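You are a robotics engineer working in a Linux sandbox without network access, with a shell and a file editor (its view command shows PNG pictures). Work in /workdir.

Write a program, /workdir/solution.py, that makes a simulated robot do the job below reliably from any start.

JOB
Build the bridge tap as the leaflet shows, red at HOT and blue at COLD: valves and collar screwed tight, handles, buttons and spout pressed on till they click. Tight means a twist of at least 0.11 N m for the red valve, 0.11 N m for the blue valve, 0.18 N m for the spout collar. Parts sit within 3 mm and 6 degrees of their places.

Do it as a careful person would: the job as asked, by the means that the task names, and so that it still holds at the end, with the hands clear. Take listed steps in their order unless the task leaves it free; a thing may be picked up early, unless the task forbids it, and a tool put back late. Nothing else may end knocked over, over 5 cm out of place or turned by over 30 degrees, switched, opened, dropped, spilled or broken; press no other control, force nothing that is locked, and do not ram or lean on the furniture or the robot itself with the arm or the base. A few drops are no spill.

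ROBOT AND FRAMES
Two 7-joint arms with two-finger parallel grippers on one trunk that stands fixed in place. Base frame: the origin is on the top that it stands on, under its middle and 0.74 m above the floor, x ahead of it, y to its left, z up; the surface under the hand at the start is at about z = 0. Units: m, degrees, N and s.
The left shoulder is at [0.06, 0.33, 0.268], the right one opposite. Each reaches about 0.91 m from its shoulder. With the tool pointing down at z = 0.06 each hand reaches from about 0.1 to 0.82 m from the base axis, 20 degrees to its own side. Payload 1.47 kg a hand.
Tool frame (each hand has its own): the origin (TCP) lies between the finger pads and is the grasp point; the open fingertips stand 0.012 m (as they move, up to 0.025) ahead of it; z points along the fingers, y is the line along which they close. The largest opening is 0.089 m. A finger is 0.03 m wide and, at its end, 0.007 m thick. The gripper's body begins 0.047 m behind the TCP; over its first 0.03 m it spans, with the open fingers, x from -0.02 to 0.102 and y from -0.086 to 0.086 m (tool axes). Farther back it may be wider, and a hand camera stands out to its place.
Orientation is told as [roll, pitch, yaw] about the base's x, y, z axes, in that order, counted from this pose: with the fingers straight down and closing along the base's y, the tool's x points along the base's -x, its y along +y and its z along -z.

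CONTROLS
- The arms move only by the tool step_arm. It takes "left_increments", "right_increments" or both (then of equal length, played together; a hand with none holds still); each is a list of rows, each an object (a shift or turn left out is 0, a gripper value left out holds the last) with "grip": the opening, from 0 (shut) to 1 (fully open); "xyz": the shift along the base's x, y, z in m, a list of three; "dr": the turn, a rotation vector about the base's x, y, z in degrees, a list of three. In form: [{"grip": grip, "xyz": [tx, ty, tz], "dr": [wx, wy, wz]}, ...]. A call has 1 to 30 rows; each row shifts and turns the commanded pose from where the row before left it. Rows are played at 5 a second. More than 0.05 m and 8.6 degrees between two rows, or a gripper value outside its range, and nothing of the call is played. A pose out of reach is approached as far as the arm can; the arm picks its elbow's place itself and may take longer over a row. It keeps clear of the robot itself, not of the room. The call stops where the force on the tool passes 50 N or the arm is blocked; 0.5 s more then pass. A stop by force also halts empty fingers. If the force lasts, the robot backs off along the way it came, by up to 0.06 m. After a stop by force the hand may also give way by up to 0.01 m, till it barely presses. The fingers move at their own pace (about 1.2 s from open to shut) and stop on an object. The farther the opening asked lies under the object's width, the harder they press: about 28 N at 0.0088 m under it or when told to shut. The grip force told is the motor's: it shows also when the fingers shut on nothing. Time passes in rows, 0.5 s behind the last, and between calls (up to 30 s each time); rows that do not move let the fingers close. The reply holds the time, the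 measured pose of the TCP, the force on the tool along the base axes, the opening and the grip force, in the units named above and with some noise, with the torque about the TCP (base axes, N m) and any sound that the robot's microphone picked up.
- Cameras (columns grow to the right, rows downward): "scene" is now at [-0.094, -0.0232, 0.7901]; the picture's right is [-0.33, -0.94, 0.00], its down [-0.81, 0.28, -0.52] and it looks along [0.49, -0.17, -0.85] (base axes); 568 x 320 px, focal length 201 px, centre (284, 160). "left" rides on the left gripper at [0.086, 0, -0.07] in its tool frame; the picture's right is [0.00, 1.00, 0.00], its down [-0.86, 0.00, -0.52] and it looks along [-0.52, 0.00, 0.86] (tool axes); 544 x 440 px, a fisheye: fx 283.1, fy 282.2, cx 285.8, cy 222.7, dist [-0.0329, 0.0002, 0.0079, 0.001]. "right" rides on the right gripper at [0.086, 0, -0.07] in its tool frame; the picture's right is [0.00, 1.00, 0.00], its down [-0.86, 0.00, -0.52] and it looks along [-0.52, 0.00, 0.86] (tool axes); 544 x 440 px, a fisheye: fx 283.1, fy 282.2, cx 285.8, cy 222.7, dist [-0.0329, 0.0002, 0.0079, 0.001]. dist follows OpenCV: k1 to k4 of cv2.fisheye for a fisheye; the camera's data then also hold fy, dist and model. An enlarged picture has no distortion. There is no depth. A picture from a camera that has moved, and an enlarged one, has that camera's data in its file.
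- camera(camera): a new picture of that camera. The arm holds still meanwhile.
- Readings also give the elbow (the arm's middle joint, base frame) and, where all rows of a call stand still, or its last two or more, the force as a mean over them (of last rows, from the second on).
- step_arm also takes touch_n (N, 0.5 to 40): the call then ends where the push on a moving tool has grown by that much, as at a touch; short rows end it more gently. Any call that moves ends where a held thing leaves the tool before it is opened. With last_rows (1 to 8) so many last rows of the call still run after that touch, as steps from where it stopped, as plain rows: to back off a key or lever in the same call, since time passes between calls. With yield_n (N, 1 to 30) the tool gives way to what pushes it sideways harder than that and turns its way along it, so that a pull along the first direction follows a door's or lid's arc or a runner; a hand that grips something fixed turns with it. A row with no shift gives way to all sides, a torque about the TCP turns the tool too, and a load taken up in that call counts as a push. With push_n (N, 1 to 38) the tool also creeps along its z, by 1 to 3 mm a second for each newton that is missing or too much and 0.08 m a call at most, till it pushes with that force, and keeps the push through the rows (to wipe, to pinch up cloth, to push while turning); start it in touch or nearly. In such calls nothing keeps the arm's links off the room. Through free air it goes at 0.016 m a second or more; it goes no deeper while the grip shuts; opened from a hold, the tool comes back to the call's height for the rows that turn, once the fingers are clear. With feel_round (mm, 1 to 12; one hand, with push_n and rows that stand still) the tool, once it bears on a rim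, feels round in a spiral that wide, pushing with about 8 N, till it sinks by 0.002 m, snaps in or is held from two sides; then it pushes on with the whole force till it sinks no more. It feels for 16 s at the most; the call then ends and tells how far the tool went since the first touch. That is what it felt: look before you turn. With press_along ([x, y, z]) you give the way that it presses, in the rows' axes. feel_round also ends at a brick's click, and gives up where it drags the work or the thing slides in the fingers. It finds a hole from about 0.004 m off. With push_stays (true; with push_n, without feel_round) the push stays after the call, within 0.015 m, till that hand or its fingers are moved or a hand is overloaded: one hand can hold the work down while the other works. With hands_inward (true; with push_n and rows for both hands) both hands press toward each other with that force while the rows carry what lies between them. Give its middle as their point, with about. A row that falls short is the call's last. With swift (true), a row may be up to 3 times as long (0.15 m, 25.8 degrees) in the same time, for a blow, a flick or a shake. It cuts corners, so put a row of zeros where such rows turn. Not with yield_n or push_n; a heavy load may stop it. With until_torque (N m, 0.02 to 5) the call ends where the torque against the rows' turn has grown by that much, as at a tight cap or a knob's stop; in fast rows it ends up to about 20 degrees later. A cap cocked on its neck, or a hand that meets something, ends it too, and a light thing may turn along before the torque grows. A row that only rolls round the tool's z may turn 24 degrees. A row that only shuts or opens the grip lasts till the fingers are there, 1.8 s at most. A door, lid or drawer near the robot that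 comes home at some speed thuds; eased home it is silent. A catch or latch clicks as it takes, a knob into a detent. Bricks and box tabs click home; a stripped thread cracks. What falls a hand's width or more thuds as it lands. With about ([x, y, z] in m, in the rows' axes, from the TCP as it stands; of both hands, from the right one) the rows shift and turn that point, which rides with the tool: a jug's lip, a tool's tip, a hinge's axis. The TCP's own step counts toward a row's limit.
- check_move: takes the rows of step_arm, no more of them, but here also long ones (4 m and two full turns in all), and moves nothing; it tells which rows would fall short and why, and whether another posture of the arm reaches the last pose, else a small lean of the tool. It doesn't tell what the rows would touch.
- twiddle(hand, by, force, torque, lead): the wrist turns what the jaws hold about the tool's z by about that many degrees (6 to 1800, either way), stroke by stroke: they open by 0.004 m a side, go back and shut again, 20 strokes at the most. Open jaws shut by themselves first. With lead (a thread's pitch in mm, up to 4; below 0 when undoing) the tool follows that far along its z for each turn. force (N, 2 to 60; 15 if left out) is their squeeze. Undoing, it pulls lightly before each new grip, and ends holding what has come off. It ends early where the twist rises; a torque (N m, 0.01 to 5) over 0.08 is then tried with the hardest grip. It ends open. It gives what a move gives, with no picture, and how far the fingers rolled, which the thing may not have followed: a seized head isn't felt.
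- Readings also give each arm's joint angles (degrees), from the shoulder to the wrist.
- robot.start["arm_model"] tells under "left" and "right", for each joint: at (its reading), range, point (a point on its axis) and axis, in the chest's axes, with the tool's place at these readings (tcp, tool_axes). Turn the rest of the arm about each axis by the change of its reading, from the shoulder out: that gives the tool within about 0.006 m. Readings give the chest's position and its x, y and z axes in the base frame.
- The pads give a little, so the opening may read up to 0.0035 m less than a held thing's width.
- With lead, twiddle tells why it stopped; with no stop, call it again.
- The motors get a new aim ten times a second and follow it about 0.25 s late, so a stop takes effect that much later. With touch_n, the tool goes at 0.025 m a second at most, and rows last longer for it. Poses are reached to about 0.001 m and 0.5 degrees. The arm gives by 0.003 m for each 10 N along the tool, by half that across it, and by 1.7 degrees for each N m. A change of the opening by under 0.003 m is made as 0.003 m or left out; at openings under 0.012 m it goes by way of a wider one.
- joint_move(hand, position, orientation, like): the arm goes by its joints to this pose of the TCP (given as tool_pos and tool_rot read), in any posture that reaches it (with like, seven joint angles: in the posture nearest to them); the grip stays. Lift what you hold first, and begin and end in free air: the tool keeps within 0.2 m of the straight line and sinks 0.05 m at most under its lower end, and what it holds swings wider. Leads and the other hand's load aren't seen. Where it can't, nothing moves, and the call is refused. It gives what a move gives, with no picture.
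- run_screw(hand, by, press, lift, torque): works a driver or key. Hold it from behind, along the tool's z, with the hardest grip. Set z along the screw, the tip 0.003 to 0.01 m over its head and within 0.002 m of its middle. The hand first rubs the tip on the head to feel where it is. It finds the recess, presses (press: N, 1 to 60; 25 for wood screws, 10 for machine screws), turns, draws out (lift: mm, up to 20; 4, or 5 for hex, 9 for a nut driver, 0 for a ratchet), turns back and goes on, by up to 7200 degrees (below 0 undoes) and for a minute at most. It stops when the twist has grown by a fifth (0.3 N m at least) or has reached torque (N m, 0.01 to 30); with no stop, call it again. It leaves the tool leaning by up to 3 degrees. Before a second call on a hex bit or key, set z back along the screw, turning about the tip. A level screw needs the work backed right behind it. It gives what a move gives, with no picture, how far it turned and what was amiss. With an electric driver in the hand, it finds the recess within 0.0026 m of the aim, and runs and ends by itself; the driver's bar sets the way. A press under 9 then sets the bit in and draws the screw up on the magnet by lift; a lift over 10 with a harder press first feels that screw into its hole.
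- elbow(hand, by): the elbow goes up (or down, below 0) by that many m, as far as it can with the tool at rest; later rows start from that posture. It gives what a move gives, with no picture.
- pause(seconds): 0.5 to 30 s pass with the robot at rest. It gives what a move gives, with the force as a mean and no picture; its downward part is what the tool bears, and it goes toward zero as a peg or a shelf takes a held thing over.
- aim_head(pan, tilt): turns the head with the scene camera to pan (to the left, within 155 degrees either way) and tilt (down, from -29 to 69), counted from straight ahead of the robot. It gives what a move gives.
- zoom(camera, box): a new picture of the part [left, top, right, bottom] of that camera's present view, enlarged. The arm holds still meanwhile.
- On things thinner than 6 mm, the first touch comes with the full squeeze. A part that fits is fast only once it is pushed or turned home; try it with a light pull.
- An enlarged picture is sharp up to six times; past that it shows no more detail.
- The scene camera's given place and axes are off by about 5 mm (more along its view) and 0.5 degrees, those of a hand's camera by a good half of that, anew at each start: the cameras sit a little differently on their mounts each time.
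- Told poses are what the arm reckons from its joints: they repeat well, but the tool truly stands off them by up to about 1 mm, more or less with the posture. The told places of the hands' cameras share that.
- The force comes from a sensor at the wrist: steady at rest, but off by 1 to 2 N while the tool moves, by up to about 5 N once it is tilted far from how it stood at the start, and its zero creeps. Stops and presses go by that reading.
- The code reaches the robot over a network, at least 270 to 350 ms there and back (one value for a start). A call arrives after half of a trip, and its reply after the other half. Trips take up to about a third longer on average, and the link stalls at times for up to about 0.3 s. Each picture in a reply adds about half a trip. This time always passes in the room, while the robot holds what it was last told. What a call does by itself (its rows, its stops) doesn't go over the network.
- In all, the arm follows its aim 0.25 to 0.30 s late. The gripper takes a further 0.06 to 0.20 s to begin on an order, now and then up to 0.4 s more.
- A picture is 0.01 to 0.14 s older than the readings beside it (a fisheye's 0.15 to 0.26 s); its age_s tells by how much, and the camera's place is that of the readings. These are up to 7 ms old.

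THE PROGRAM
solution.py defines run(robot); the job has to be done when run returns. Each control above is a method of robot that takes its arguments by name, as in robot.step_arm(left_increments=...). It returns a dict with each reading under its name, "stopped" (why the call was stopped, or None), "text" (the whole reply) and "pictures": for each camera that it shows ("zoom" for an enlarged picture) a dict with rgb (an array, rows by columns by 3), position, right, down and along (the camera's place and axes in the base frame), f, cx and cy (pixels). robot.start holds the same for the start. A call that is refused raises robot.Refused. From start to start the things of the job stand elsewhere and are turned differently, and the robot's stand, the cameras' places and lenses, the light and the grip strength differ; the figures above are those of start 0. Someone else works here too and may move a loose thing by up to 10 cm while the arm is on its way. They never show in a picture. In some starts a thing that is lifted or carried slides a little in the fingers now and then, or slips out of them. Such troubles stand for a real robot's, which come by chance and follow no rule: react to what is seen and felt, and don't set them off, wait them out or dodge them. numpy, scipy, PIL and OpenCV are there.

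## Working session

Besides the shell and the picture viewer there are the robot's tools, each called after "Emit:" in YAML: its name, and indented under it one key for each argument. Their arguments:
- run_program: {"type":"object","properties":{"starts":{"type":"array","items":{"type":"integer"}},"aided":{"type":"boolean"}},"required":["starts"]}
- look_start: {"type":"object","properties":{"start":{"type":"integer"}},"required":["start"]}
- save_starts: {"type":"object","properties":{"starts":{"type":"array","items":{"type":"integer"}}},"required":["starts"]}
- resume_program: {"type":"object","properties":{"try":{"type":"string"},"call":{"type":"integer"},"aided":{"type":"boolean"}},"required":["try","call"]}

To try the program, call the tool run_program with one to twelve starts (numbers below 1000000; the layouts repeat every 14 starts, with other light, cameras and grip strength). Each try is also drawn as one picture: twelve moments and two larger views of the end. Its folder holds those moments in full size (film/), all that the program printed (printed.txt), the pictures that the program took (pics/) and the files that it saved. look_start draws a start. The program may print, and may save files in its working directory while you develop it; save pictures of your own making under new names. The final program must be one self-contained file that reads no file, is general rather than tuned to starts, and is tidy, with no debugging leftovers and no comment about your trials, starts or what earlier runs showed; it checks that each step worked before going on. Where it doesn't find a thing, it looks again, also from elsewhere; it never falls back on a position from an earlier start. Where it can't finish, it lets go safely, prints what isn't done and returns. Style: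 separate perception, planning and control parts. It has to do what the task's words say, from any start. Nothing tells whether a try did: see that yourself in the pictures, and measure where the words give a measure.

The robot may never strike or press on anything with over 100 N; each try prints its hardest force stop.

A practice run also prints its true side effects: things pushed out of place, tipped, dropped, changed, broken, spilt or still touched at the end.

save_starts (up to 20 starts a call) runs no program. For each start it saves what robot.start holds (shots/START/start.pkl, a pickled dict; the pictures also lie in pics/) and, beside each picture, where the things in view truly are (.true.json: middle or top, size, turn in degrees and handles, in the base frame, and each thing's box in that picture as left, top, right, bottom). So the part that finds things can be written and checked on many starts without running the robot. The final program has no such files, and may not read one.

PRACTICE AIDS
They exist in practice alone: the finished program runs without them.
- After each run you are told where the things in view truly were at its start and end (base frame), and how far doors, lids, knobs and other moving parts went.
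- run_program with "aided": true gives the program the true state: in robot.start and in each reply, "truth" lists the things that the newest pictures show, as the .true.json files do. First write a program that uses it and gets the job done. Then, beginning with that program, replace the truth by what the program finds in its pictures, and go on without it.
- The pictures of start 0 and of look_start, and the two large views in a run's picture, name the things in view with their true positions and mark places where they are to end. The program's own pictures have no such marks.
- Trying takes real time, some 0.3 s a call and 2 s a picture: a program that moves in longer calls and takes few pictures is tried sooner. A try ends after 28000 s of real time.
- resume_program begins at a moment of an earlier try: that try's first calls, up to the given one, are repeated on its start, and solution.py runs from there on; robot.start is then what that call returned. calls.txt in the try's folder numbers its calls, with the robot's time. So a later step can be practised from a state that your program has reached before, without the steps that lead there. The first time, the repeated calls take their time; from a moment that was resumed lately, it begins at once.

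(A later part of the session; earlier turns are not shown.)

```bash
cd /workdir && cat src/d_zfind.py src/e_arm.py
```

```text
def grown(mask, pixels):
    return cv2.dilate(mask, np.ones((2 * int(pixels + 0.5) + 1,) * 2, np.uint8)) > 0


class Evidence:
    """What a view shows of each colour that neither the table nor the things known so far account for."""

    def __init__(self, view, table, things=()):
        self.view, self.things, self.explained = view, [], view.likeness[..., 0].copy()
        top = Shape([Prism(rectangle(*np.outer(table.half - 0.015, (-1, 1)).ravel() / MM), -1, 0)], 1)
        self.open = ~view.blind & (silhouette(view, top, table.place) > 0)
        self.open[[0, -1]] = self.open[:, [0, -1]] = False
        for shape, place in view.screens:
            self.open &= ~grown(silhouette(view, shape, place), 0.001 * view.scale(place[:3, 3]))
        self.gains = (view.likeness - self.explained[..., None]) * self.open[..., None]
        for thing in things:
            self.add(thing)

    def add(self, thing):
        """Accounts for a thing. Others may stand before its wooden parts, or be hidden behind it."""
        view, shape = self.view, thing.kind.shape
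        for colour in shape.colours:
            mask = silhouette(view, shape, thing.place, colour=colour)
            at = np.nonzero(grown(mask, (0.0015 + 0.015 * shape.radius) * view.scale(thing.middle)) & self.open)
            likeness = view.likeness[at]
            own = np.sqrt(likeness[:, COLOURS.index(colour)]) if colour == "wood" else 1
            self.explained[at] = np.maximum(self.explained[at], own)
            self.gains[at] = np.maximum(likeness - self.explained[at][:, None], 0)
        self.things.append(thing)

    def gain(self, points, colours, shifts=np.zeros(3)):
        """How much better these colours would explain the picture at these points, moved by each of the shifts."""
        view = self.view
        lens = view.camera[:3, :3] @ np.array([[view.f, 0, 0], [0, view.f, 0], [*(view.centre + 0.5), 1]])
        a, b = np.float32((points - view.eye) @ lens), np.float32(shifts @ lens)[..., None, :]
        depth = np.maximum(a[..., 2] + b[..., 2], 0.005)
        column, row = (np.clip((a[..., k] + b[..., k]) / depth, 0, view.size[k] - 1).astype(np.int32) for k in (0, 1))
        return self.gains.ravel()[(row * view.size[0] + column) * len(COLOURS) + colours]

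    def near(self, points, kind):
        """Which points appear close to unexplained pixels of a kind's main colour."""
        view, colour = self.view, np.bincount(kind.shape.skin[2]).argmax()
        step = 1 + int(0.0015 * view.f / view.eye[2])
        blur = 1 + int(kind.shape.radius * view.f / view.eye[2] / step)
        news = cv2.blur(np.maximum(self.gains[::step, ::step, colour], 0), (blur, blur))
        pixels = view.project(points)
        return view.shows(pixels) & (view.read(news, np.minimum(pixels / step, np.array(news.shape[::-1]) - 1)) > 0.08)


def floor_under(points, kind, upright, things):
    """The height at which a thing of a kind would rest at each of these points."""
    floor = np.zeros(len(points))
    for thing in things:
        top = thing.kind.shape.pieces[0]
        if top.colour == "wood" and kind.hold:
            over = top.holds(apply(inverse(thing.place), points * (1, 1, 0) + UP * top.high / 2), 0)
            floor[over] = kind.bed[1] if upright and kind.bed[0] is thing.kind else top.high
    return floor


def settled(shape, T, floor):
    """A pose moved up or down till the shape rests at a height."""
    return raised(T, floor - (shape.cloud @ T[2, :3]).min() - T[2, 3])


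def shown(view, shape, T, stride):
    """The surface samples of a shape that face a view, their colours, and the areas that they present to it."""
    points, normals, colours, area = shape.skin
    points, eye = points[::stride], apply(inverse(T), view.eye)
    nearness = np.linalg.norm(eye - shape.middle) / np.linalg.norm(eye - points, axis=1)
    areas = (unit(eye - points) * normals[::stride]).sum(1) * nearness ** 2 * area * stride
    index = np.flatnonzero(areas > 0)
    index = index[~shape.hides(points[index], eye)]
    return points[index], colours[::stride][index], areas[index]


def spacing_of(kind):
    """How closely the table is searched for a kind of thing."""
    return float(np.clip(kind.shape.radius / 12, 0.004, 0.02))


def sharpened(evidences, thing):
    """A thing slid and turned a little, to where it explains most."""
    shape, T = thing.kind.shape, thing.place
    pivot, swings = pose(shape.middle), (0, -1, 1, -2, 2) if abs(T[2, 2]) < 0.7 or thing.kind.period else (0,)
    steps = np.array(list(itertools.product(range(-2, 3), range(-2, 3), [0], [0], [0], swings)), float)
    steps[:, 5] *= 1.5 / shape.radius
    for size in (0.7, 0.35, 0.18):
        poses, gains = nudged(T @ pivot, steps * size * spacing_of(thing.kind)) @ inverse(pivot), 0
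        for evidence in evidences:
            points, colours, areas = shown(evidence.view, shape, T, 1)
            gains = gains + evidence.gain(apply(poses, points), colours) @ areas
        T = poses[gains.argmax()]
    return Thing(thing.kind, T)


def sightings(evidences, kind, table, bases):
    """Rough poses at which a thing of a kind would explain much, each with the area that it would."""
    points, normals, colours, area = kind.shape.skin
    spacing, found = spacing_of(kind), []
    grid = table.cells(spacing)
    for tilt, roll in kind.rests:
        rest = spin((0, 1, 0), tilt) @ spin(UP, roll)
        rest = settled(kind.shape, pose(-rest @ kind.shape.middle * (tilt != 0), rest), 0)
        cells = grid + UP * floor_under(grid, kind, tilt == 0, bases)[:, None]
        cells = cells[cells[:, 2] == kind.bed[1]] if kind is SPOUT and tilt == 0 else cells
        middles = cells + UP * apply(rest, kind.shape.middle)[2]
        cells = cells[np.any([evidence.near(middles, kind) for evidence in evidences], axis=0)]
        period, turn = 360 if tilt % 180 else kind.period, np.degrees(1.3 * spacing / kind.shape.radius) + 5
        poses = [turned(UP, yaw) @ rest for yaw in np.linspace(0, period, max(1, round(period / turn)), endpoint=False)]
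        some = np.flatnonzero(normals @ rest[2, :3] > -0.4)[::9]
        gains, whole = np.zeros((2, len(poses), len(cells)))
        for evidence in evidences:
            sight = np.float32(unit(evidence.view.eye - cells) * area * 9)
            for k, T in enumerate(poses):
                facing = np.maximum(sight @ np.float32(T[:3, :3] @ normals[some].T), 0)
                gains[k] += (evidence.gain(apply(T, points[some]), colours[some], cells) * facing).sum(1)
                whole[k] = np.maximum(whole[k], facing.sum(1))
        gains[gains < (0.1 if usual(Thing(kind, rest)) else 0.3) * whole] = 0
        for _ in range(8):
            if gains.max(initial=0) > 0:
                k, cell = np.unravel_index(gains.argmax(), gains.shape)
                found.append((gains[k, cell], Thing(kind, shifted(poses[k], cells[cell]))))
                gains[:, np.linalg.norm(cells - cells[cell], axis=1) < 0.6 * kind.shape.radius] = 0
    return sorted(found, key=lambda sighting: -sighting[0])


def resting(thing, T, floor):
    """The place function for a thing that rests at a height and may slide, turn and rock."""
    kind, axis = thing.kind, T[:3, 2]
    lying = abs(axis[2]) < 0.7
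    turns = [UP * np.degrees(0.003 / kind.shape.radius)] if lying or kind.period else []
    if lying and kind is not SPOUT:
        turns += [unit(np.cross(UP, axis)) * 4] + [axis * 15] * (kind.period > 0)
    elif kind.bed[0] and not lying:
        turns += [(1.5, 0, 0), (0, 1.5, 0)]
    place, count = freed(T, np.eye(3)[:2] * 0.003, turns, kind.shape.middle)
    return (lambda numbers: settled(kind.shape, place(numbers), floor)), count


def refined(views, thing, others, slack=0.003):
    """A thing moved from a rough pose, which may be off by slack, to where its edges are in the views."""
    shape, T, screens = thing.kind.shape, thing.place, [other.screen for other in others]
    floor = floor_under(T[None, :3, 3], thing.kind, T[2, 2] > 0.7, others)[0]
    if slack > 0.005:
        offsets = np.linspace(-slack, slack, 11)
        steps = np.array(list(itertools.product(offsets, offsets, [0], [0], [0], offsets / shape.radius / 2)))
        T = best_supported([Trace(view, shape, T, screens) for view in views], nudged(T, steps), slack / 8)
    for reaches in ((0.004, 0.003, 0.002), (0.002, 0.0012, 0.0008)):
        traces = [Trace(view, shape, T, screens, most=150) for view in views]
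        T = fit(traces, *resting(thing, T, floor), reaches)[0]
    return Thing(thing.kind, T)


@dataclass
class Rating:
    """How a view bears out a thing.

    seen is the share of it in sight, colour and edges tell how well these agree, clear is the share
    of its surroundings that is accounted for, and news the share of it that nothing else explains.
    """
    seen: float = 0.0
    colour: float = 0.0
    edges: float = 0.0
    clear: float = 0.0
    news: float = 0.0
    area: float = 0.0

    @property
    def good(self):
        return self.seen > 0.4 and self.colour > 0.5 and self.edges > 0.38 and self.news > 0.12

    @property
    def sure(self):
        return self.good and self.seen > 0.85 and self.clear > 0.75 and self.edges > 0.45

    @property
    def merit(self):
        return self.news * self.area * self.edges ** 2 * self.clear


def rate(evidence, thing):
    view, screens = evidence.view, [other.screen for other in evidence.things]
    points, colours, areas = shown(view, *thing.screen, 3)
    index, trace = unhidden(view, apply(thing.place, points), screens), Trace(view, *thing.screen, screens, most=150)
    if len(index) == 0 or len(trace) < 10:
        return Rating()
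    points, colours, weights = apply(thing.place, points[index]), colours[index], areas[index]
    likeness = view.read(view.likeness, view.project(points))[np.arange(len(index)), colours]
    rim, normals = trace.drawn(thing.place)
    halo = np.vstack([rim + normals * side * 0.003 * trace.scale for side in (-1, 1)])
    mask = silhouette(view, *thing.screen)
    inside = [view.read(mask, halo + off * 0.002 * trace.scale) for off in np.vstack([np.eye(2), -np.eye(2)])]
    halo = halo[~np.any(inside, axis=0) & view.read(evidence.open, halo)]
    return Rating(weights.sum() / areas.sum(), weights @ likeness / weights.sum(),
                  trace.support(thing.place, 0.0006).mean(),
                  np.mean(view.read(evidence.explained, halo) > 0.25) if len(halo) else 1.0,
                  weights @ evidence.gain(points, colours) / weights.sum(), weights.sum())


def usual(thing):
    """Whether a thing rests as it was set out, and not as it may after a fall."""
    return thing.place[2, 2] > 0.7 or thing.kind.period == 60


def winners(evidence, guesses):
    """Lets rough guesses compete for the unexplained pixels; gives those that hold, with their ratings."""
    queue, won = [(0.8 * gain, thing, None) for gain, thing in guesses], []
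    while queue:
        _, thing, rivals = queue.pop(max(range(len(queue)), key=lambda k: queue[k][0]))
        if rivals is None:
            points, colours, areas = shown(evidence.view, *thing.screen, 7)
            if evidence.gain(apply(thing.place, points), colours) @ areas <= 0.1 * areas.sum():
                continue
            thing = refined([evidence.view], sharpened([evidence], thing), evidence.things)
        rating = rate(evidence, thing)
        if rating.good and rivals == len(won):
            evidence.add(thing)
            won.append((thing, rating))
        elif rating.good:
            queue.append((rating.merit * (1 if usual(thing) else 0.7), thing, len(won)))
    return won


def with_labels(views, tap):
    """The tap turned so that its labels are on its -x side, and the sign of y on the side marked HOT."""
    spots = np.stack(np.meshgrid(np.linspace(-0.046, -0.032, 6), np.linspace(-0.018, 0.018, 12), 0.03), -1).reshape(-1, 3)
    readings = []
    for T, hot in itertools.product((tap.place, tap.place @ turned(UP, 180)), (1, -1)):
        score = 0.0
        for view, (side, colour) in itertools.product(views, ((hot, "red"), (-hot, "blue"))):
            points = apply(T, spots + (0, 0.09 * side, 0))
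            pixels = view.project(points[unhidden(view, points, [tap.screen])])
            score += view.read(view.likeness, pixels)[:, COLOURS.index(colour)].sum() / len(spots)
        readings.append((score, T, hot))
    second, best = sorted(readings, key=lambda reading: reading[0])[-2:]
    return (Thing(TAP, best[1]), best[2]) if best[0] > 0.25 + 2 * second[0] else (None, 0)
# ======================================================================
# PLANNING
# ======================================================================

def screws(points, axes, degrees):
    """The motions (n x 7 x 4 x 4) that turn by these angles about the joints' axes."""
    R = Rotation.from_rotvec((axes * np.radians(degrees)[..., None]).reshape(-1, 3)).as_matrix()
    T = np.tile(np.eye(4), degrees.shape + (1, 1))
    T[..., :3, :3] = R.reshape(degrees.shape + (3, 3))
    T[..., :3, 3] = points - (T[..., :3, :3] @ points[..., None])[..., 0]
    return T


class Arm:
    """The kinematics of one arm. A posture is a row of seven joint angles in degrees."""

    def __init__(self, model, chest):
        self.points = apply(chest, model["point"])
        self.axes = unit(np.array(model["axis"]) @ chest[:3, :3].T)
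        self.home = chest @ pose(model["tcp"], axes_from(model["tool_axes"][2], model["tool_axes"][0]))
        back = self.frames(-np.array([model["at"]]))[0]
        self.points = np.array([apply(T, p) for T, p in zip(back, self.points)])
        self.axes = np.array([T[:3, :3] @ a for T, a in zip(back, self.axes)])
        self.home = back[7] @ self.home
        self.low, self.high = np.array(model["range"]).T
        self.shoulder = self.points[0]
        self.sense = np.sign(self.axes[0, 2])
        mirror = (1, -np.sign(self.shoulder[1]), 1)
        links = [(link, beads(np.multiply(a, mirror), np.multiply(b, mirror), r)) for link, a, b, r in LINK_COVER]
        self.link = np.concatenate([np.full(len(spheres), link) for link, spheres in links])
        self.cover = np.vstack([spheres for _, spheres in links]) + np.r_[self.shoulder, 0]

    def frames(self, Q):
        """For each posture, the motion of each link away from the all-zero posture."""
        steps = screws(self.points, self.axes, np.asarray(Q, float))
        F = [np.tile(np.eye(4), (len(Q), 1, 1))]
        for k in range(7):
            F.append(F[-1] @ steps[:, k])
        return np.stack(F, 1)

    def tool(self, Q):
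        return self.frames(Q)[:, 7] @ self.home

    def slack(self, Q):
        """How far the joint nearest to one of its limits is from it."""
        return np.minimum(Q - self.low, self.high - Q).min(-1)

    def strain(self, Q):
        """A measure of how awkward postures are: near a limit or a dead point, or far from elbow-up."""
        ease = np.linalg.svd(self.jacobian(Q)[1], compute_uv=False)[:, -1]
        return (np.maximum(1 - self.slack(Q) / 30, 0) ** 2 * 2 + np.maximum(1 - ease / 0.08, 0) ** 2 * 4
                + (Q[:, 2] / 120) ** 2 + (Q[:, 4] / 240) ** 2)

    def spheres(self, posture, gap):
        """The cover of the whole arm and its gripper."""
        F, hand = self.frames([posture]), hand_cover(gap)
        hand = hand[(hand[:, 3] > 0.009) | (np.arange(len(hand)) % 4 == 0)]
        return np.vstack([place_cover(F, self.cover, self.link)[0],
                          np.c_[apply(F[0, 7] @ self.home, hand[:, :3]), hand[:, 3]]])

    def jacobian(self, Q):
        F = self.frames(Q)
        T = F[:, 7] @ self.home
        axes = (F[:, :7, :3, :3] @ self.axes[..., None])[..., 0]
        points = (F[:, :7, :3, :3] @ self.points[..., None])[..., 0] + F[:, :7, :3, 3]
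        return T, np.concatenate([np.cross(axes, T[:, None, :3, 3] - points), 0.3 * axes], 2).transpose(0, 2, 1)

    def solve(self, goals, Q, rounds=30, ease=0.0):
        """Postures near Q that put the tool at the goals, and which of them do.

        With ease, the spare freedom is used to draw the joints away from their limits.
        """
        Q = np.array(Q, float)
        goals = np.broadcast_to(goals, (len(Q), 4, 4))
        for step in range(rounds + 1):
            T, J = self.jacobian(Q)
            turn = Rotation.from_matrix(goals[:, :3, :3] @ T[:, :3, :3].transpose(0, 2, 1)).as_rotvec()
            error = np.c_[goals[:, :3, 3] - T[:, :3, 3], 0.3 * turn]
            size = np.linalg.norm(error, axis=1)
            if step == rounds or (not ease and size.max() < 1e-4):
                return Q, size < 5e-4
            push = np.clip(self.low + 25 - Q, 0, 30) - np.clip(Q - self.high + 25, 0, 30)
            push = np.radians(push) * (ease if step < rounds - 6 else 0)
            damping = (1e-5 + 0.05 * size ** 2)[:, None, None] * np.eye(6)
            rest = error[..., None] - J @ push[..., None]
            Jt = J.transpose(0, 2, 1)
            move = np.degrees(push + (Jt @ np.linalg.solve(J @ Jt + damping, rest))[..., 0])
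            Q += move / np.maximum(1, np.abs(move).max(1, keepdims=True) / 25)
            if ease:
                Q[:, ::2] = wrap(Q[:, ::2])
                Q[:, 1::2] = np.clip(Q[:, 1::2], self.low[1::2], self.high[1::2])

    def seeds(self, goal):
        """Elbow-up postures that face the goal, to start the search from."""
        towards = heading(goal[:3, 3] - 0.2 * goal[:3, 2] - self.shoulder)
        near = apart(goal[:3, 3], self.shoulder) < 0.42
        wrists = ((0, 60), (90, 60), (-90, 60), (170, -50), (-170, -50), (0, -30))
        Q = np.array([[self.sense * (towards + swing), -35 if near else 10, -self.sense * swing,
                       150 if near else 110, roll, bend, 0]
                      for swing in (0, -50, 50) for roll, bend in wrists], float)
        T = self.tool(Q)
        twist = np.arctan2(T[:, :3, 1] @ goal[:3, 0], T[:, :3, 0] @ goal[:3, 0])
        Q[:, 6] = np.degrees(twist) * np.sign(self.axes[6] @ self.home[:3, 2])
        Q[:, ::2] = wrap(Q[:, ::2])
        return Q


# Capsules that cover the right arm in its all-zero posture: link, both ends and radius,
# in mm from the shoulder. The left arm is its mirror image.
LINK_COVER = (
    (0, (0, 0, -250), (0, 0, -110), 52), (0, (0, 0, -275), (0, 0, -275), 66), (0, (-60, 0, -235), (-85, 0, -235), 30),
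    (1, (0, 0, -100), (0, 0, -20), 51), (1, (0, -14, 0), (0, 30, 0), 53),
    (2, (0, 72, -5), (0, 72, 110), 51), (2, (0, 60, 110), (0, 0, 110), 50), (2, (0, 0, 110), (0, 0, 180), 47),
    (3, (0, 0, 180), (10, 10, 245), 46), (3, (10, 10, 245), (52, 25, 293), 47), (3, (52, 25, 293), (52, -40, 293), 49),
    (4, (52, -66, 293), (-22, -66, 372), 49), (4, (-22, -60, 372), (-22, -5, 378), 47),
    (4, (-25, 0, 378), (-25, 0, 480), 42),
    (5, (-25, -3, 480), (-25, -52, 565), 39), (5, (-25, -52, 565), (-25, -54, 640), 39),
    (6, (-25, -15, 635), (-25, 15, 635), 42), (6, (-25, 0, 640), (-101, 0, 632), 43),
    (6, (-60, 0, 662), (-60, 0, 662), 43), (6, (-101, 0, 635), (-101, 0, 745), 41))


def beads(start, end, radius, spacing=0.7):
    """Spheres (x, y, z, radius in m) along a capsule that is given in mm."""
    count = 1 + int(np.ceil(np.linalg.norm(np.subtract(end, start)) / (radius * spacing)))
    return np.c_[np.linspace(start, end, count), np.full(count, radius)] * MM


def hand_cover(gap):
    """Spheres that cover the gripper at an opening, in the tool frame."""
    half, tip = gap / 2 / MM, fingertip(gap) / MM
    swing = np.arcsin((half - 9) / 55) + 0.4
    capsules = [((89, 0, -79), (89, 0, -79), 23), ((75, 0, -90), (40, 0, -115), 10),
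                ((-46, 0, -82), (-46, 0, -98), 22), ((0, -14, -112), (0, 14, -112), 38),
                ((0, -42, -146), (0, 42, -146), 15), ((0, -18, -82), (0, 18, -82), 33),
                ((0, -26, -62), (0, 26, -62), 23)]
    for side in (-1, 1):
        knee = (0, side * (35 + 44 * np.sin(swing)), -91 + 44 * np.cos(swing))
        capsules += [((x, side * (half + 3.5), tip - 3.8), (x, side * (half + 3.5), tip - 30), 4.0)
                     for x in (-12.5, -4, 4, 12.5)]
        capsules += [((0, side * (half + 6), tip - 19), (0, side * (half + 10), tip - 44), 9.5),
                     ((0, side * (half + 12), tip - 48), knee, 14), (knee, (0, side * 35, -91), 13)]
    return np.vstack([beads(*capsule, spacing=1.4) for capsule in capsules])


def place_cover(frames, cover, link):
    """The spheres of a cover (n x m x 4) for n sets of link motions."""
    spheres = np.tile(cover, (len(frames), 1, 1))
    for k in np.unique(link):
        F = frames[:, k]
        spheres[:, link == k, :3] = cover[link == k, :3] @ F[:, :3, :3].transpose(0, 2, 1) + F[:, None, :3, 3]
    return spheres


def between(a, b):
    """For each set of spheres in a, the least distance to the spheres b (one set, or one for each)."""
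    p, q = a[..., :3], np.swapaxes(b[..., :3], -1, -2)
    squares = (p ** 2).sum(-1)[..., None] + (q ** 2).sum(-2)[..., None, :] - 2 * p @ q
    return (np.sqrt(np.abs(squares)) - a[..., 3:] - b[..., None, :, 3]).min((-1, -2))


# Roughly how far the arm's end moves for each degree of each joint.
JOINT_SWEEP = np.radians([0.55, 0.55, 0.45, 0.5, 0.25, 0.28, 0.1])
```

```bash
cd /workdir && cat src/f_plan.py src/g_grasp.py src/g_look.py
```

```text
class Obstacles:
    """Rounded boxes to keep clear of."""

    def __init__(self, blocks):
        places, halves, corners = (np.array(column) for column in zip(*blocks))
        self.centres, self.axes, self.halves, self.corners = places[:, :3, 3], places[:, :3, :3], halves, corners
        self.radii = np.linalg.norm(halves, axis=1) + corners

    def clearance(self, spheres, far=0.04):
        """How far each sphere is from the nearest box; far at the most."""
        flat = spheres.reshape(-1, 4)
        i, k = np.nonzero(cdist(flat[:, :3], self.centres) < flat[:, 3:] + self.radii + far)
        q = np.abs(np.einsum("ni,nij->nj", flat[i, :3] - self.centres[k], self.axes[k])) - self.halves[k]
        side = np.hypot(*np.maximum(q[:, :2], 0).T) + np.minimum(q[:, :2].max(1), 0) - self.corners[k]
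        gap = np.hypot(np.maximum(side, 0), np.maximum(q[:, 2], 0)) + np.minimum(np.maximum(side, q[:, 2]), 0)
        least = np.full(len(flat), far)
        np.minimum.at(least, i, gap - flat[i, 3])
        return least.reshape(spheres.shape[:-1])


class Table:
    """The table top: x runs towards the wall behind it."""

    def __init__(self, place, depth, width):
        self.place, self.half = place, np.array([depth, width]) / 2

    def inside(self, points):
        """How far points are within the table's edges."""
        return (self.half - np.abs(apply(inverse(self.place), points)[..., :2])).min(-1)

    def cells(self, spacing):
        """Points spread evenly over the top."""
        x, y = (np.arange(spacing - half, half - spacing / 2, spacing) for half in self.half)
        return apply(self.place, np.stack(np.meshgrid(x, y, [0.0]), -1).reshape(-1, 3))

    def blocks(self):
        """The top itself, the wall behind it and whatever stands at its ends."""
        x, y = self.half
        return [(self.place @ pose(centre), half, 0.0) for centre, half in (
            ((0, 0, -0.5), (2, 2, 0.5)), ((x + 0.48, 0, 1), (0.5, 2, 1)),
            ((0, y + 0.52, 0), (2, 0.5, 0.25)), ((0, -y - 0.52, 0), (2, 0.5, 0.25)))]


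def blocks_of(things):
    return [(thing.place @ place, half, corner) for thing in things for place, half, corner in thing.kind.shape.blocks]


def cover_of(shape, place):
    """Spheres around a shape that stands at this pose."""
    spheres = []
    for T, half, corner in shape.blocks:
        radius, length = np.hypot(*half[:2]) + corner, max(half[2] - corner / 2, 0)
        ends = apply(place @ T, [UP * length, -UP * length]) / MM
        spheres.append(beads(*ends, 1.12 * radius / MM, spacing=1.5))
    return np.vstack(spheres)


class Space:
    """The free space of one arm while the other stands still. Clearances are net of safety margins.

    Elbow and hand stay above floor, for as long as it is not known what stands on the table.
    """

    def __init__(self, arm, other, blocks, gap, load=None, floor=-1.0):
        self.arm, self.obstacles, self.other, self.floor = arm, Obstacles(blocks + MAST.blocks), other, floor
        self.hand = hand_cover(gap) if load is None else np.vstack([hand_cover(gap), load])
        self.hand_margin = np.where(self.hand[:, 2] > -0.035, 0.001, 0.004)
        self.link = np.r_[arm.link, np.full(len(self.hand), 7)]
        self.cover = np.vstack([arm.cover, np.c_[apply(arm.home, self.hand[:, :3]), self.hand[:, 3]]])
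        self.margin = np.r_[np.full(len(arm.link), 0.01), self.hand_margin]
        self.bulky = (self.cover[:, 3] > 0.009) | (np.arange(len(self.link)) % 4 == 0)

    def hand_clearance(self, tools):
        """The clearance of the gripper alone at these tool poses."""
        spheres = np.tile(self.hand, (len(tools), 1, 1))
        spheres[..., :3] = self.hand[:, :3] @ tools[:, :3, :3].transpose(0, 2, 1) + tools[:, None, :3, 3]
        fixed = np.vstack([self.other, self.arm.cover[self.arm.link == 0]])
        return np.minimum((self.obstacles.clearance(spheres) - self.hand_margin).min(1),
                          between(spheres, fixed) - 0.005)

    def clearance(self, Q):
        spheres = place_cover(self.arm.frames(Q), self.cover, self.link)
        moving = self.link >= 2
        least = (self.obstacles.clearance(spheres[:, moving]) - self.margin[moving]).min(1)
        least = np.minimum(least, between(spheres[:, moving & self.bulky], self.other) - 0.008)
        least = np.minimum(least, (spheres[..., 2] - spheres[..., 3])[:, self.link >= 3].min(1) - self.floor)
        for outer, inner in ((7, (0, 1, 2, 3, 4)), (6, (0, 1, 2)), (5, (0, 1)), (4, (0,))):
            a, b = spheres[:, (self.link == outer) & self.bulky], spheres[:, np.isin(self.link, inner)]
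            least = np.minimum(least, between(a, b) - 0.005)
        return least

    def passable(self, a, b, need):
        """Whether the joints can go straight from one posture to another."""
        count = 2 + int(np.abs(b - a) @ JOINT_SWEEP / 0.02)
        return all((self.clearance(np.linspace(a, b, count)[k::3]) >= need).all() for k in range(min(3, count)))

    def route(self, start, goal, rng):
        """Postures from start to goal between which the joints can go straight, or None."""
        need = min(0.015, self.clearance(np.array([start, goal])).min() - 0.002)
        tools = self.arm.tool(np.array([start, goal]))
        for height in (0.0, 0.2, 0.3, 0.4):
            lifted = np.array([raised(T, max(0.0, height - T[2, 3])) for T in tools])
            via, reached = self.arm.solve(lifted, [start, goal])
            way = [start, via[0], via[1], goal]
            if reached.all() and self.arm.slack(via).min() > 2 and all(
                    self.passable(a, b, need) for a, b in zip(way, way[1:])):
                return self.shortened(way, need)
        return self.explore(start, goal, need, rng)

    def explore(self, start, goal, need, rng):
        """Grows a tree of postures from either end till the two meet."""
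        low = np.maximum(np.minimum(start, goal) - 50, self.arm.low + 5)
        high = np.minimum(np.maximum(start, goal) + 50, self.arm.high - 5)
        trees = ([[start]], [[goal]])
        for turn in range(240):
            mine, theirs = trees[turn % 2], trees[1 - turn % 2]
            aim = rng.uniform(low, high)
            way = min(mine, key=lambda w: np.abs(w[-1] - aim) @ JOINT_SWEEP)
            step = way[-1] + (aim - way[-1]) * rng.uniform(0.15, 0.8)
            if not self.passable(way[-1], step, need):
                continue
            mine.append(way + [step])
            for back in sorted(theirs, key=lambda w: np.abs(w[-1] - step) @ JOINT_SWEEP)[:2]:
                if self.passable(step, back[-1], need):
                    whole = mine[-1] + back[::-1]
                    return self.shortened(whole[::-1] if turn % 2 else whole, need)
        return None

    def shortened(self, way, need):
        short, at = [way[0]], 0
        while at < len(way) - 1:
            at = next(k for k in range(len(way) - 1, at, -1) if k == at + 1 or self.passable(way[at], way[k], need))
            short.append(way[at])
        return short

    def postures(self, chains, now):
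        """For chains of tool poses (n x m x 4 x 4), the best posture to begin each with, and its cost."""
        chains = np.asarray(chains)
        costs, best = np.full(len(chains), np.inf), np.zeros((len(chains), 7))
        roomy = self.hand_clearance(chains.reshape(-1, 4, 4)).reshape(len(chains), -1).min(1) > 0
        near = np.linalg.norm(chains[:, :, :3, 3] - 0.25 * chains[:, :, :3, 2] - self.arm.shoulder, axis=2).max(1) < 0.76
        live = np.flatnonzero(roomy & near)
        if len(live) == 0:
            return best, costs
        seeds = [np.vstack([now, self.arm.seeds(chains[i, 0])]) for i in live]
        owner = np.repeat(live, len(seeds[0]))
        first, good = self.arm.solve(chains[owner, 0], np.vstack(seeds), rounds=24, ease=0.3)
        Q, cost = first, np.abs(first - now) @ JOINT_SWEEP * 0.25
        for k in range(chains.shape[1]):
            if k:
                before = Q
                Q, good = self.arm.solve(chains[owner, k], Q, rounds=8)
                good &= np.abs(Q - before)[:, :6].max(1) < 35
            good &= self.arm.slack(Q) > 6
            first, Q, cost, owner = first[good], Q[good], cost[good], owner[good]
            if len(Q) == 0:
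                return best, costs
            cost += self.arm.strain(Q) / chains.shape[1]
            room = self.clearance(Q)
            cost += np.where(room > 0, 20 * np.maximum(0.015 - room, 0), np.inf) / chains.shape[1]
            first, Q, cost, owner = (a[room > 0] for a in (first, Q, cost, owner))
            if len(Q) == 0:
                return best, costs
        order = np.argsort(-cost)
        best[owner[order]], costs[owner[order]] = first[order], cost[order]
        return best, costs


HOVER = 0.05
PLAY = 0.012


@functools.lru_cache(maxsize=None)
def grasps_of(kind):
    """Tool poses in a part's frame, their costs, and for each the number of its direction."""
    hold, body = kind.hold, Obstacles(kind.shape.blocks)
    tip, palm = fingertip(hold.width), hand_cover(hold.width)
    palm = palm[palm[:, 2] < -0.04]
    anchors = hold.line[[len(hold.line) // 2]] if len(hold.line) < 40 else hold.line[12::12]
    corners = np.array([(x, 0, z) for x in (-0.0125, 0.0125) for z in (tip - 0.0038, tip - 0.036)])
    found = []
    for way, (azimuth, tilt) in enumerate(itertools.product(hold.azimuths, range(-165, 181, 15))):
        about, options = turned(UP, azimuth), []
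        line = hold.line if len(hold.line) > 40 else apply(about, hold.line)
        for anchor, x, depth in itertools.product(anchors, (0, -5, 5, -10, 10), (4, 6, 8.5, 12, 16, 22)):
            G = pose(anchor, about[:3, :3] @ TOOL_DOWN @ spin((0, 1, 0), tilt)) @ pose((x * MM, 0, depth * MM - tip))
            on = apply(inverse(G), line)
            on = on[(np.abs(on[:, 0]) < 0.0135) & (on[:, 2] < tip - 0.002) & (on[:, 2] > tip - 0.036)]
            if len(on) >= hold.cover and apply(G, corners)[:, 2].min() - 0.0038 >= hold.floor:
                edge = max(0.0, on[:, 2].mean() - tip + 0.008) + 0.3 * abs(on[:, 0].mean())
                options.append((1 - min(len(on), 24) / min(len(line), 24) + 60 * edge + 0.002 * depth, way, G))
        options = [option for option in sorted(options, key=lambda option: option[0])
                   if body.clearance(np.c_[apply(option[2], palm[:, :3]), palm[:, 3]]).min() > 0.002]
        found += options[:6]
    costs, ways, poses = (np.array(column) for column in zip(*found))
    return poses, costs, ways


def approach(tools, height=HOVER):
    """Chains of poses that come straight down to these."""
    return np.array([[raised(T, height), raised(T, height / 2), T] for T in tools])


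def picks(space, thing):
    """The grasps of a thing that leave the gripper clear, one for each direction, best first."""
    grasps, costs, ways = grasps_of(thing.kind)
    tools = thing.place @ grasps
    costs = costs + 2.5 * (1 + tools[:, 2, 2]) + 8 * tools[:, 2, 1] ** 2
    index = np.flatnonzero((tools[:, 2, 2] < -0.45) & (np.abs(tools[:, 2, 1]) < 0.3))
    for height in (0, HOVER / 2, HOVER):
        room = space.hand_clearance(pose(UP * height) @ tools[index])
        costs[index] += 60 * np.maximum(0.004 - room, 0)
        index = index[room > 0]
        if len(index) == 0:
            return []
    index = index[np.argsort(costs[index])]
    index = index[np.sort(np.unique(ways[index], return_index=True)[1])]
    return [(costs[i], grasps[i]) for i in index]


MOUNT = pose((0.086, 0, -0.07), axes_from((-0.5172, 0, 0.8559), (0, 1, 0)))


def in_sight(camera, spheres, obstacles, cells):
    """Which points of the table a hand's camera would see from a pose."""
    eye, local = camera[:3, 3], apply(inverse(camera), cells)
    seen = (np.abs(local[:, :2]).max(1) < 0.85 * local[:, 2]) & ~blocked(eye, unit(cells - eye), spheres)
    share = np.array([0.03, 0.06, 0.1, 0.15, 0.21])[:, None, None] / eye[2]
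    along = np.pad(cells[seen] * (1 - share) + eye * share, ((0, 0), (0, 0), (0, 1)), constant_values=0.008)
    seen[seen] = (obstacles.clearance(along, 0.001) > 0).all(0)
    return seen


def best_lookout(space, now, table, cells, interest):
    """The posture from which a hand sees most of what is of interest: its gain, itself and the cells seen."""
    eyes = table.cells(0.14) + UP * 0.5
    eyes = eyes[np.linalg.norm(eyes - space.arm.shoulder, axis=1) < 0.55]
    cameras = np.array([pose(eye, axes_from(-UP, level(turn))) for eye in eyes for turn in range(0, 360, 45)])
    tools, gripper = cameras @ inverse(MOUNT), space.hand[space.hand[:, 3] > 0.009]
    gains = np.array([interest @ in_sight(camera, np.vstack([np.c_[apply(tool, gripper[:, :3]), gripper[:, 3]],
                                                             space.other]), space.obstacles, cells)
                      for camera, tool in zip(cameras, tools)])
    gains[space.hand_clearance(tools) < 0.01] = 0
    best = (0.0, None, None)
    for batch in np.array_split(np.argsort(-gains), max(1, len(gains) // 24)):
        if gains[batch[0]] * 0.85 <= best[0]:
            break
        for camera, posture, cost in zip(cameras[batch], *space.postures(tools[batch, None], now)):
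            if np.isfinite(cost):
                body = np.vstack([space.arm.spheres(posture, 0.08), space.other])
                seen = in_sight(camera, body, space.obstacles, cells)
                best = max(best, (interest @ seen / (1 + 0.1 * cost), posture, seen), key=lambda found: found[0])
    return best
```

```bash
cd /workdir && cat src/h_control.py exp/s1.py dev.py ds.py mock.py
```

```text
# ======================================================================
# CONTROL
# ======================================================================

FULL_GAP = 0.0888


def camera_pose(picture):
    return pose(picture["position"], axes_from(picture["along"], picture["right"]))


class Link:
    """The line to the robot; it keeps the newest readings."""

    def __init__(self, robot):
        self.robot, self.readings = robot, dict(robot.start)
        self.hands = [Hand(self, side) for side in HANDS]

    def call(self, name, **arguments):
        try:
            reply = getattr(self.robot, name)(**arguments)
        except self.robot.Refused as refusal:
            raise Refusal(f"{name} was refused: {refusal}") from None
        self.readings.update(reply)
        return reply


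class Hand:
    """One arm with its gripper and its camera."""

    def __init__(self, link, side):
        self.link, self.side = link, side
        start = link.robot.start
        self.arm = Arm(start["arm_model"][side], pose(start["chest position"], np.transpose(start["chest axes"])))
        self.lens = start["pictures"][side]
        self.told_mount = inverse(self.tool) @ camera_pose(self.lens)
        self.mount = self.told_mount

    def reading(self, name):
        return np.array(self.link.readings[f"{self.side}_{name}"], float)

    @property
    def tool(self):
        turn = Rotation.from_euler("xyz", self.reading("tool_rot"), degrees=True)
        return pose(self.reading("tool_pos"), turn.as_matrix() @ TOOL_DOWN)

    @property
    def joints(self):
        return self.reading("joint angles")

    @property
    def gap(self):
        return float(self.reading("finger_gap"))

    @property
    def force(self):
        return self.reading("contact_force")

    @property
    def other(self):
        return next(hand for hand in self.link.hands if hand is not self)

    @property
    def spheres(self):
        return self.arm.spheres(self.joints, self.gap)

    def play(self, rows, **options):
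        return self.link.call("step_arm", **{f"{self.side}_increments": rows}, **options)

    def rows_to(self, goal, stride):
        step = difference(goal, self.tool)
        turn = np.degrees(step[3:])
        count = int(np.clip(np.ceil(max(np.linalg.norm(step[:3]) / stride, np.linalg.norm(turn) / 8)), 1, 28))
        return [{"xyz": (step[:3] / count).tolist(), "dr": (turn / count).tolist()}] * count

    def glide(self, goal, stride=0.02, **options):
        """Moves the tool straight to a pose."""
        return self.play(self.rows_to(goal, stride), **options)

    def grip(self, gap):
        return self.play([{"grip": float(np.clip(gap / FULL_GAP, 0, 1))}])

    def swing(self, posture, goal=None):
        """Goes by the joints to a posture; goal is the tool's exact pose there."""
        goal = self.arm.tool([posture])[0] if goal is None else goal
        turn = Rotation.from_matrix(goal[:3, :3] @ TOOL_DOWN).as_euler("xyz", degrees=True)
        return self.link.call("joint_move", hand=self.side, position=goal[:3, 3].tolist(),
                              orientation=turn.tolist(), like=[float(q) for q in posture])

    def follow(self, route, goal=None):
        """Follows a route in hops so short that the joints go straight."""
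        hops = []
        for a, b in zip(route, route[1:]):
            count = int(np.ceil(np.abs(b - a) @ JOINT_SWEEP / 0.9 + 1e-6))
            hops += list(np.linspace(a, b, count + 1)[1:])
        for index, posture in enumerate(hops):
            reply = self.swing(posture, goal if index == len(hops) - 1 else None)
            if reply["stopped"]:
                raise Trouble(f"the {self.side} arm was stopped: {reply['stopped']}")

    def pixel_of(self, point):
        """Where a point is in the fisheye picture."""
        x, y, z = apply(inverse(self.tool @ self.mount), point)
        off = np.arctan2(np.hypot(x, y), z)
        bent = off * (1 + sum(k * off ** (2 * n + 2) for n, k in enumerate(self.lens["dist"])))
        return np.array([self.lens["cx"], self.lens["cy"]]) + self.lens["f"] * bent * unit([x, y])

    def zoom(self, centre, half):
        """An enlarged view of a square of the fisheye picture."""
        centre = np.clip(centre, half, np.array(self.lens["rgb"].shape[1::-1]) - half)
        box = [int(v) for v in np.r_[centre - half, centre + half]]
        picture = self.link.call("zoom", camera=self.side, box=box)["pictures"]["zoom"]
        tool, own = camera_pose(picture) @ inverse(self.told_mount), self.spheres
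        own = own[np.linalg.norm(own[:, :3] - apply(tool, (0, 0, 0.01)), axis=1) > 0.04 + 0.3 * self.gap]
        return View(picture, tool @ self.mount, np.vstack([own, self.other.spheres]),
                    [(fingers_shape(self.gap), tool)])

    def look(self, point, radius):
        """An enlarged view of what is within a radius of a point."""
        distance = np.linalg.norm(point - (self.tool @ self.mount)[:3, 3])
        return self.zoom(self.pixel_of(point), np.clip(self.lens["f"] * np.arctan(radius / distance), 40, 170))

    def look_about(self):
        """Four views that together show most of what the camera can."""
        centre, half = np.array([self.lens["cx"], self.lens["cy"]]), 0.35 * self.lens["f"]
        return [self.zoom(centre + 0.97 * half * np.array(corner), half)
                for corner in itertools.product((-1, 1), (-1, 1))]


import pickle,time
def run(robot):
    link=Link(robot); p=robot.start['pictures']['scene']; rng=np.random.default_rng(0); log=[]
    table=find_table(View(p,camera_pose(p),np.vstack([h.spheres for h in link.hands])))
    cells=table.cells(0.035); interest=np.exp(-(np.linalg.norm(cells-(0.25,-0.15,0),axis=1)/0.7)**2)
    def keep(tag,h,v): log.append(dict(tag=tag,hand=h.side,rgb=v.rgb,f=v.f,cx=v.centre[0]+.5,cy=v.centre[1]+.5,tool=v.camera@inverse(h.mount),mount=h.mount,gap=h.gap,body=v.body,q=h.joints))
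    for k,h in enumerate(link.hands*2):
        t=time.process_time(); sp=Space(h.arm,h.other.spheres,table.blocks(),h.gap,floor=0.27)
        gain,q,seen=best_lookout(sp,h.joints,table,cells,interest); route=sp.route(h.joints,q,rng)
        print(h.side,round(gain/interest.sum(),2),np.round(q),(h.arm.tool([q])[0]@MOUNT)[:3,3].round(2),len(route),'%.1fs'%(time.process_time()-t))
        h.follow(route); h.play([{}]); interest=interest*np.where(seen,0.1,1)
        for v in h.look_about(): keep('tile%d'%k,h,v)
        if k<2:
            for gap in (FULL_GAP,0.03,0):
                h.grip(gap); h.play([{}]); keep('finger',h,h.look(apply(h.tool,(0,0,0.005)),0.03+gap/2))
            h.grip(0)
    pickle.dump(dict(log=log,table=(table.place,table.half)),open('log.pkl','wb'))
import glob,pickle,numpy as np,cv2,sys,os
def load(*names):
    g={'__name__':'sol'}; 
    import types; m=types.ModuleType('sol'); sys.modules['sol']=m
    for f in sorted(glob.glob('/workdir/src/*.py')):
        if not names or os.path.basename(f)[0] in names:
            exec(compile(open(f).read(),f,'exec'),m.__dict__)
    return m
def told(p):
    T=np.eye(4);R=np.column_stack([p['right'],p['down'],p['along']]);u,_,v=np.linalg.svd(R);T[:3,:3]=u@v;T[:3,3]=p['position'];return T
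from scipy.spatial.transform import Rotation as Rot
def tool(st,h):
    T=np.eye(4);T[:3,:3]=Rot.from_euler('xyz',st[h+'_tool_rot'],degrees=True).as_matrix()@np.diag([-1.,1,-1]);T[:3,3]=st[h+'_tool_pos'];return T
def draw(S,view,items,screens=(),gamma=1,scale=1,col=(0,255,0),im=None):
    if im is None:
        im=(255*np.clip(view.rgb[...,::-1]/255.,0,1)**gamma).astype(np.uint8).copy()
        if scale!=1: im=cv2.resize(im,None,fx=scale,fy=scale,interpolation=cv2.INTER_CUBIC)
    for it in items:
        px=it if isinstance(it,np.ndarray) else S.Trace(view,it[0],it[1],screens,most=1500).pixels(it[1])
        for u in px: cv2.circle(im,tuple((((u+0.5)*scale-0.5)*16).astype(int)),8,col,-1,cv2.LINE_AA,4)
    return im
"""survey dataset helpers"""
from dev import *; import json
def truth(n):
    T={}
    for f in glob.glob(f'/workdir/shots/{n%14}/pics/*.true.json'):
        for t in json.load(open(f))['things']:
            T[(t['name'],tuple(t.get('centre',t.get('top'))))]=t
    return list(T.values())
def logof(n,run='021'): return pickle.load(open(f'/workdir/runs/{run}_start{n}/log.pkl','rb'))
def view(S,e,mount=None):
    mount=e['mount'] if mount is None else mount
    return S.View(e,e['tool']@mount,e['body'],[(S.fingers_shape(e['gap'] if e['gap']>0.001 else -0.0014),e['tool'])])
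def kinds(S): return {k.name:k for k in vars(S).values() if isinstance(k,S.Kind)}
def true_things(S,n):
    K=kinds(S); out=[]; seen=[]
    for t in truth(n):
        k=K[t['name']]; c=np.array(t['centre']); R=S.spin(S.UP,t['yaw'])
        if k in (S.RED_VALVE,S.BLUE_VALVE):
            R=R@S.spin((1,0,0),t['tilt']); T=S.pose(c-R[:,2]*0.033,R)
        elif k is S.SPOUT:
            R=S.spin(S.UP,t['yaw']-90); T=S.pose(np.array([c[0],c[1],0.010])-R[:,0]*0.053,R@S.spin((0,1,0),2))
        else:
            if k is S.SPOUT_BLOCK: R=S.spin(S.UP,t['yaw']-90)
            if k is S.LEAFLET: R=S.spin(S.UP,t['yaw']+90)
            T=S.pose([c[0],c[1],0],R)
        out.append(S.Thing(k,T))
    return out
def stations(S,n):
    D=logof(n); M=pickle.load(open('/workdir/mounts.pkl','rb')); table=S.Table(D['table'][0],*(2*D['table'][1])); V=[]
    for st in range(4):
        E=[e for e in D['log'] if e['tag']=='tile%d'%st]
        v=S.stitched([view(S,e,M[n,e['hand']]) for e in E]); px=v.project(table.cells(0.02)); v.ground=v.commonest_tone(px[v.sees(px)]); V.append(v)
    return table,V
"""kinematic mock of the robot for planner checks"""
import pickle,numpy as np,sys,types,os
from scipy.spatial.transform import Rotation as Rot
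R0=np.diag([-1.,1,-1])
class Mock:
    class Refused(Exception): pass
    def __init__(s,S,n=1):
        s.S=S; s.start=pickle.load(open(f'/workdir/shots/{n}/start.pkl','rb')); s.st={k:v for k,v in s.start.items()}
        ch=S.pose(s.start['chest position'],np.array(s.start['chest axes']).T)
        s.A={h:S.Arm(s.start['arm_model'][h],ch) for h in S.HANDS}
    def set(s,h,q,T):
        s.st[h+'_joint angles']=list(q); s.st[h+'_tool_pos']=T[:3,3].tolist(); s.st[h+'_tool_rot']=Rot.from_matrix(T[:3,:3]@R0).as_euler('xyz',degrees=True).tolist()
        return dict(s.st)
    def joint_move(s,hand,position,orientation,like):
        return s.set(hand,like,s.S.pose(position,Rot.from_euler('xyz',orientation,degrees=True).as_matrix()@R0))
    def step_arm(s,left_increments=None,right_increments=None,**k):
        for h,rows in (('left',left_increments),('right',right_increments)):
            for r in rows or []:
                T=s.S.pose(s.st[h+'_tool_pos'],Rot.from_euler('xyz',s.st[h+'_tool_rot'],degrees=True).as_matrix()@R0)
                T=s.S.nudged(T,np.r_[r.get('xyz',[0,0,0]),np.radians(r.get('dr',[0,0,0]))])
                q,ok=s.A[h].solve(T,[s.st[h+'_joint angles']]); s.set(h,q[0],T)
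                if 'grip' in r: s.st[h+'_finger_gap']=max(r['grip']*0.0888,0.025)
        return dict(s.st)
    def zoom(s,**k): return {'pictures':{'zoom':s.start['pictures']['scene']},'text':'t:','stopped':None}
    def camera(s,camera): return {'truth':[],'pictures':{camera:s.start['pictures'][camera]},'text':'t:','stopped':None}
    def __getattr__(s,n): return lambda **k: dict(s.st)
if __name__=='__main__':
    os.makedirs('/tmp/mock',exist_ok=True); os.chdir('/tmp/mock')
    S=types.ModuleType('sol'); sys.modules['sol']=S; exec(compile(open('/workdir/solution.py').read(),'/workdir/solution.py','exec'),S.__dict__)
    try: S.run(Mock(S,int(sys.argv[1]) if len(sys.argv)>1 else 1))
    finally:
        if os.path.exists('out.txt'): print(open('out.txt').read()[-3000:]); os.remove('out.txt')
```

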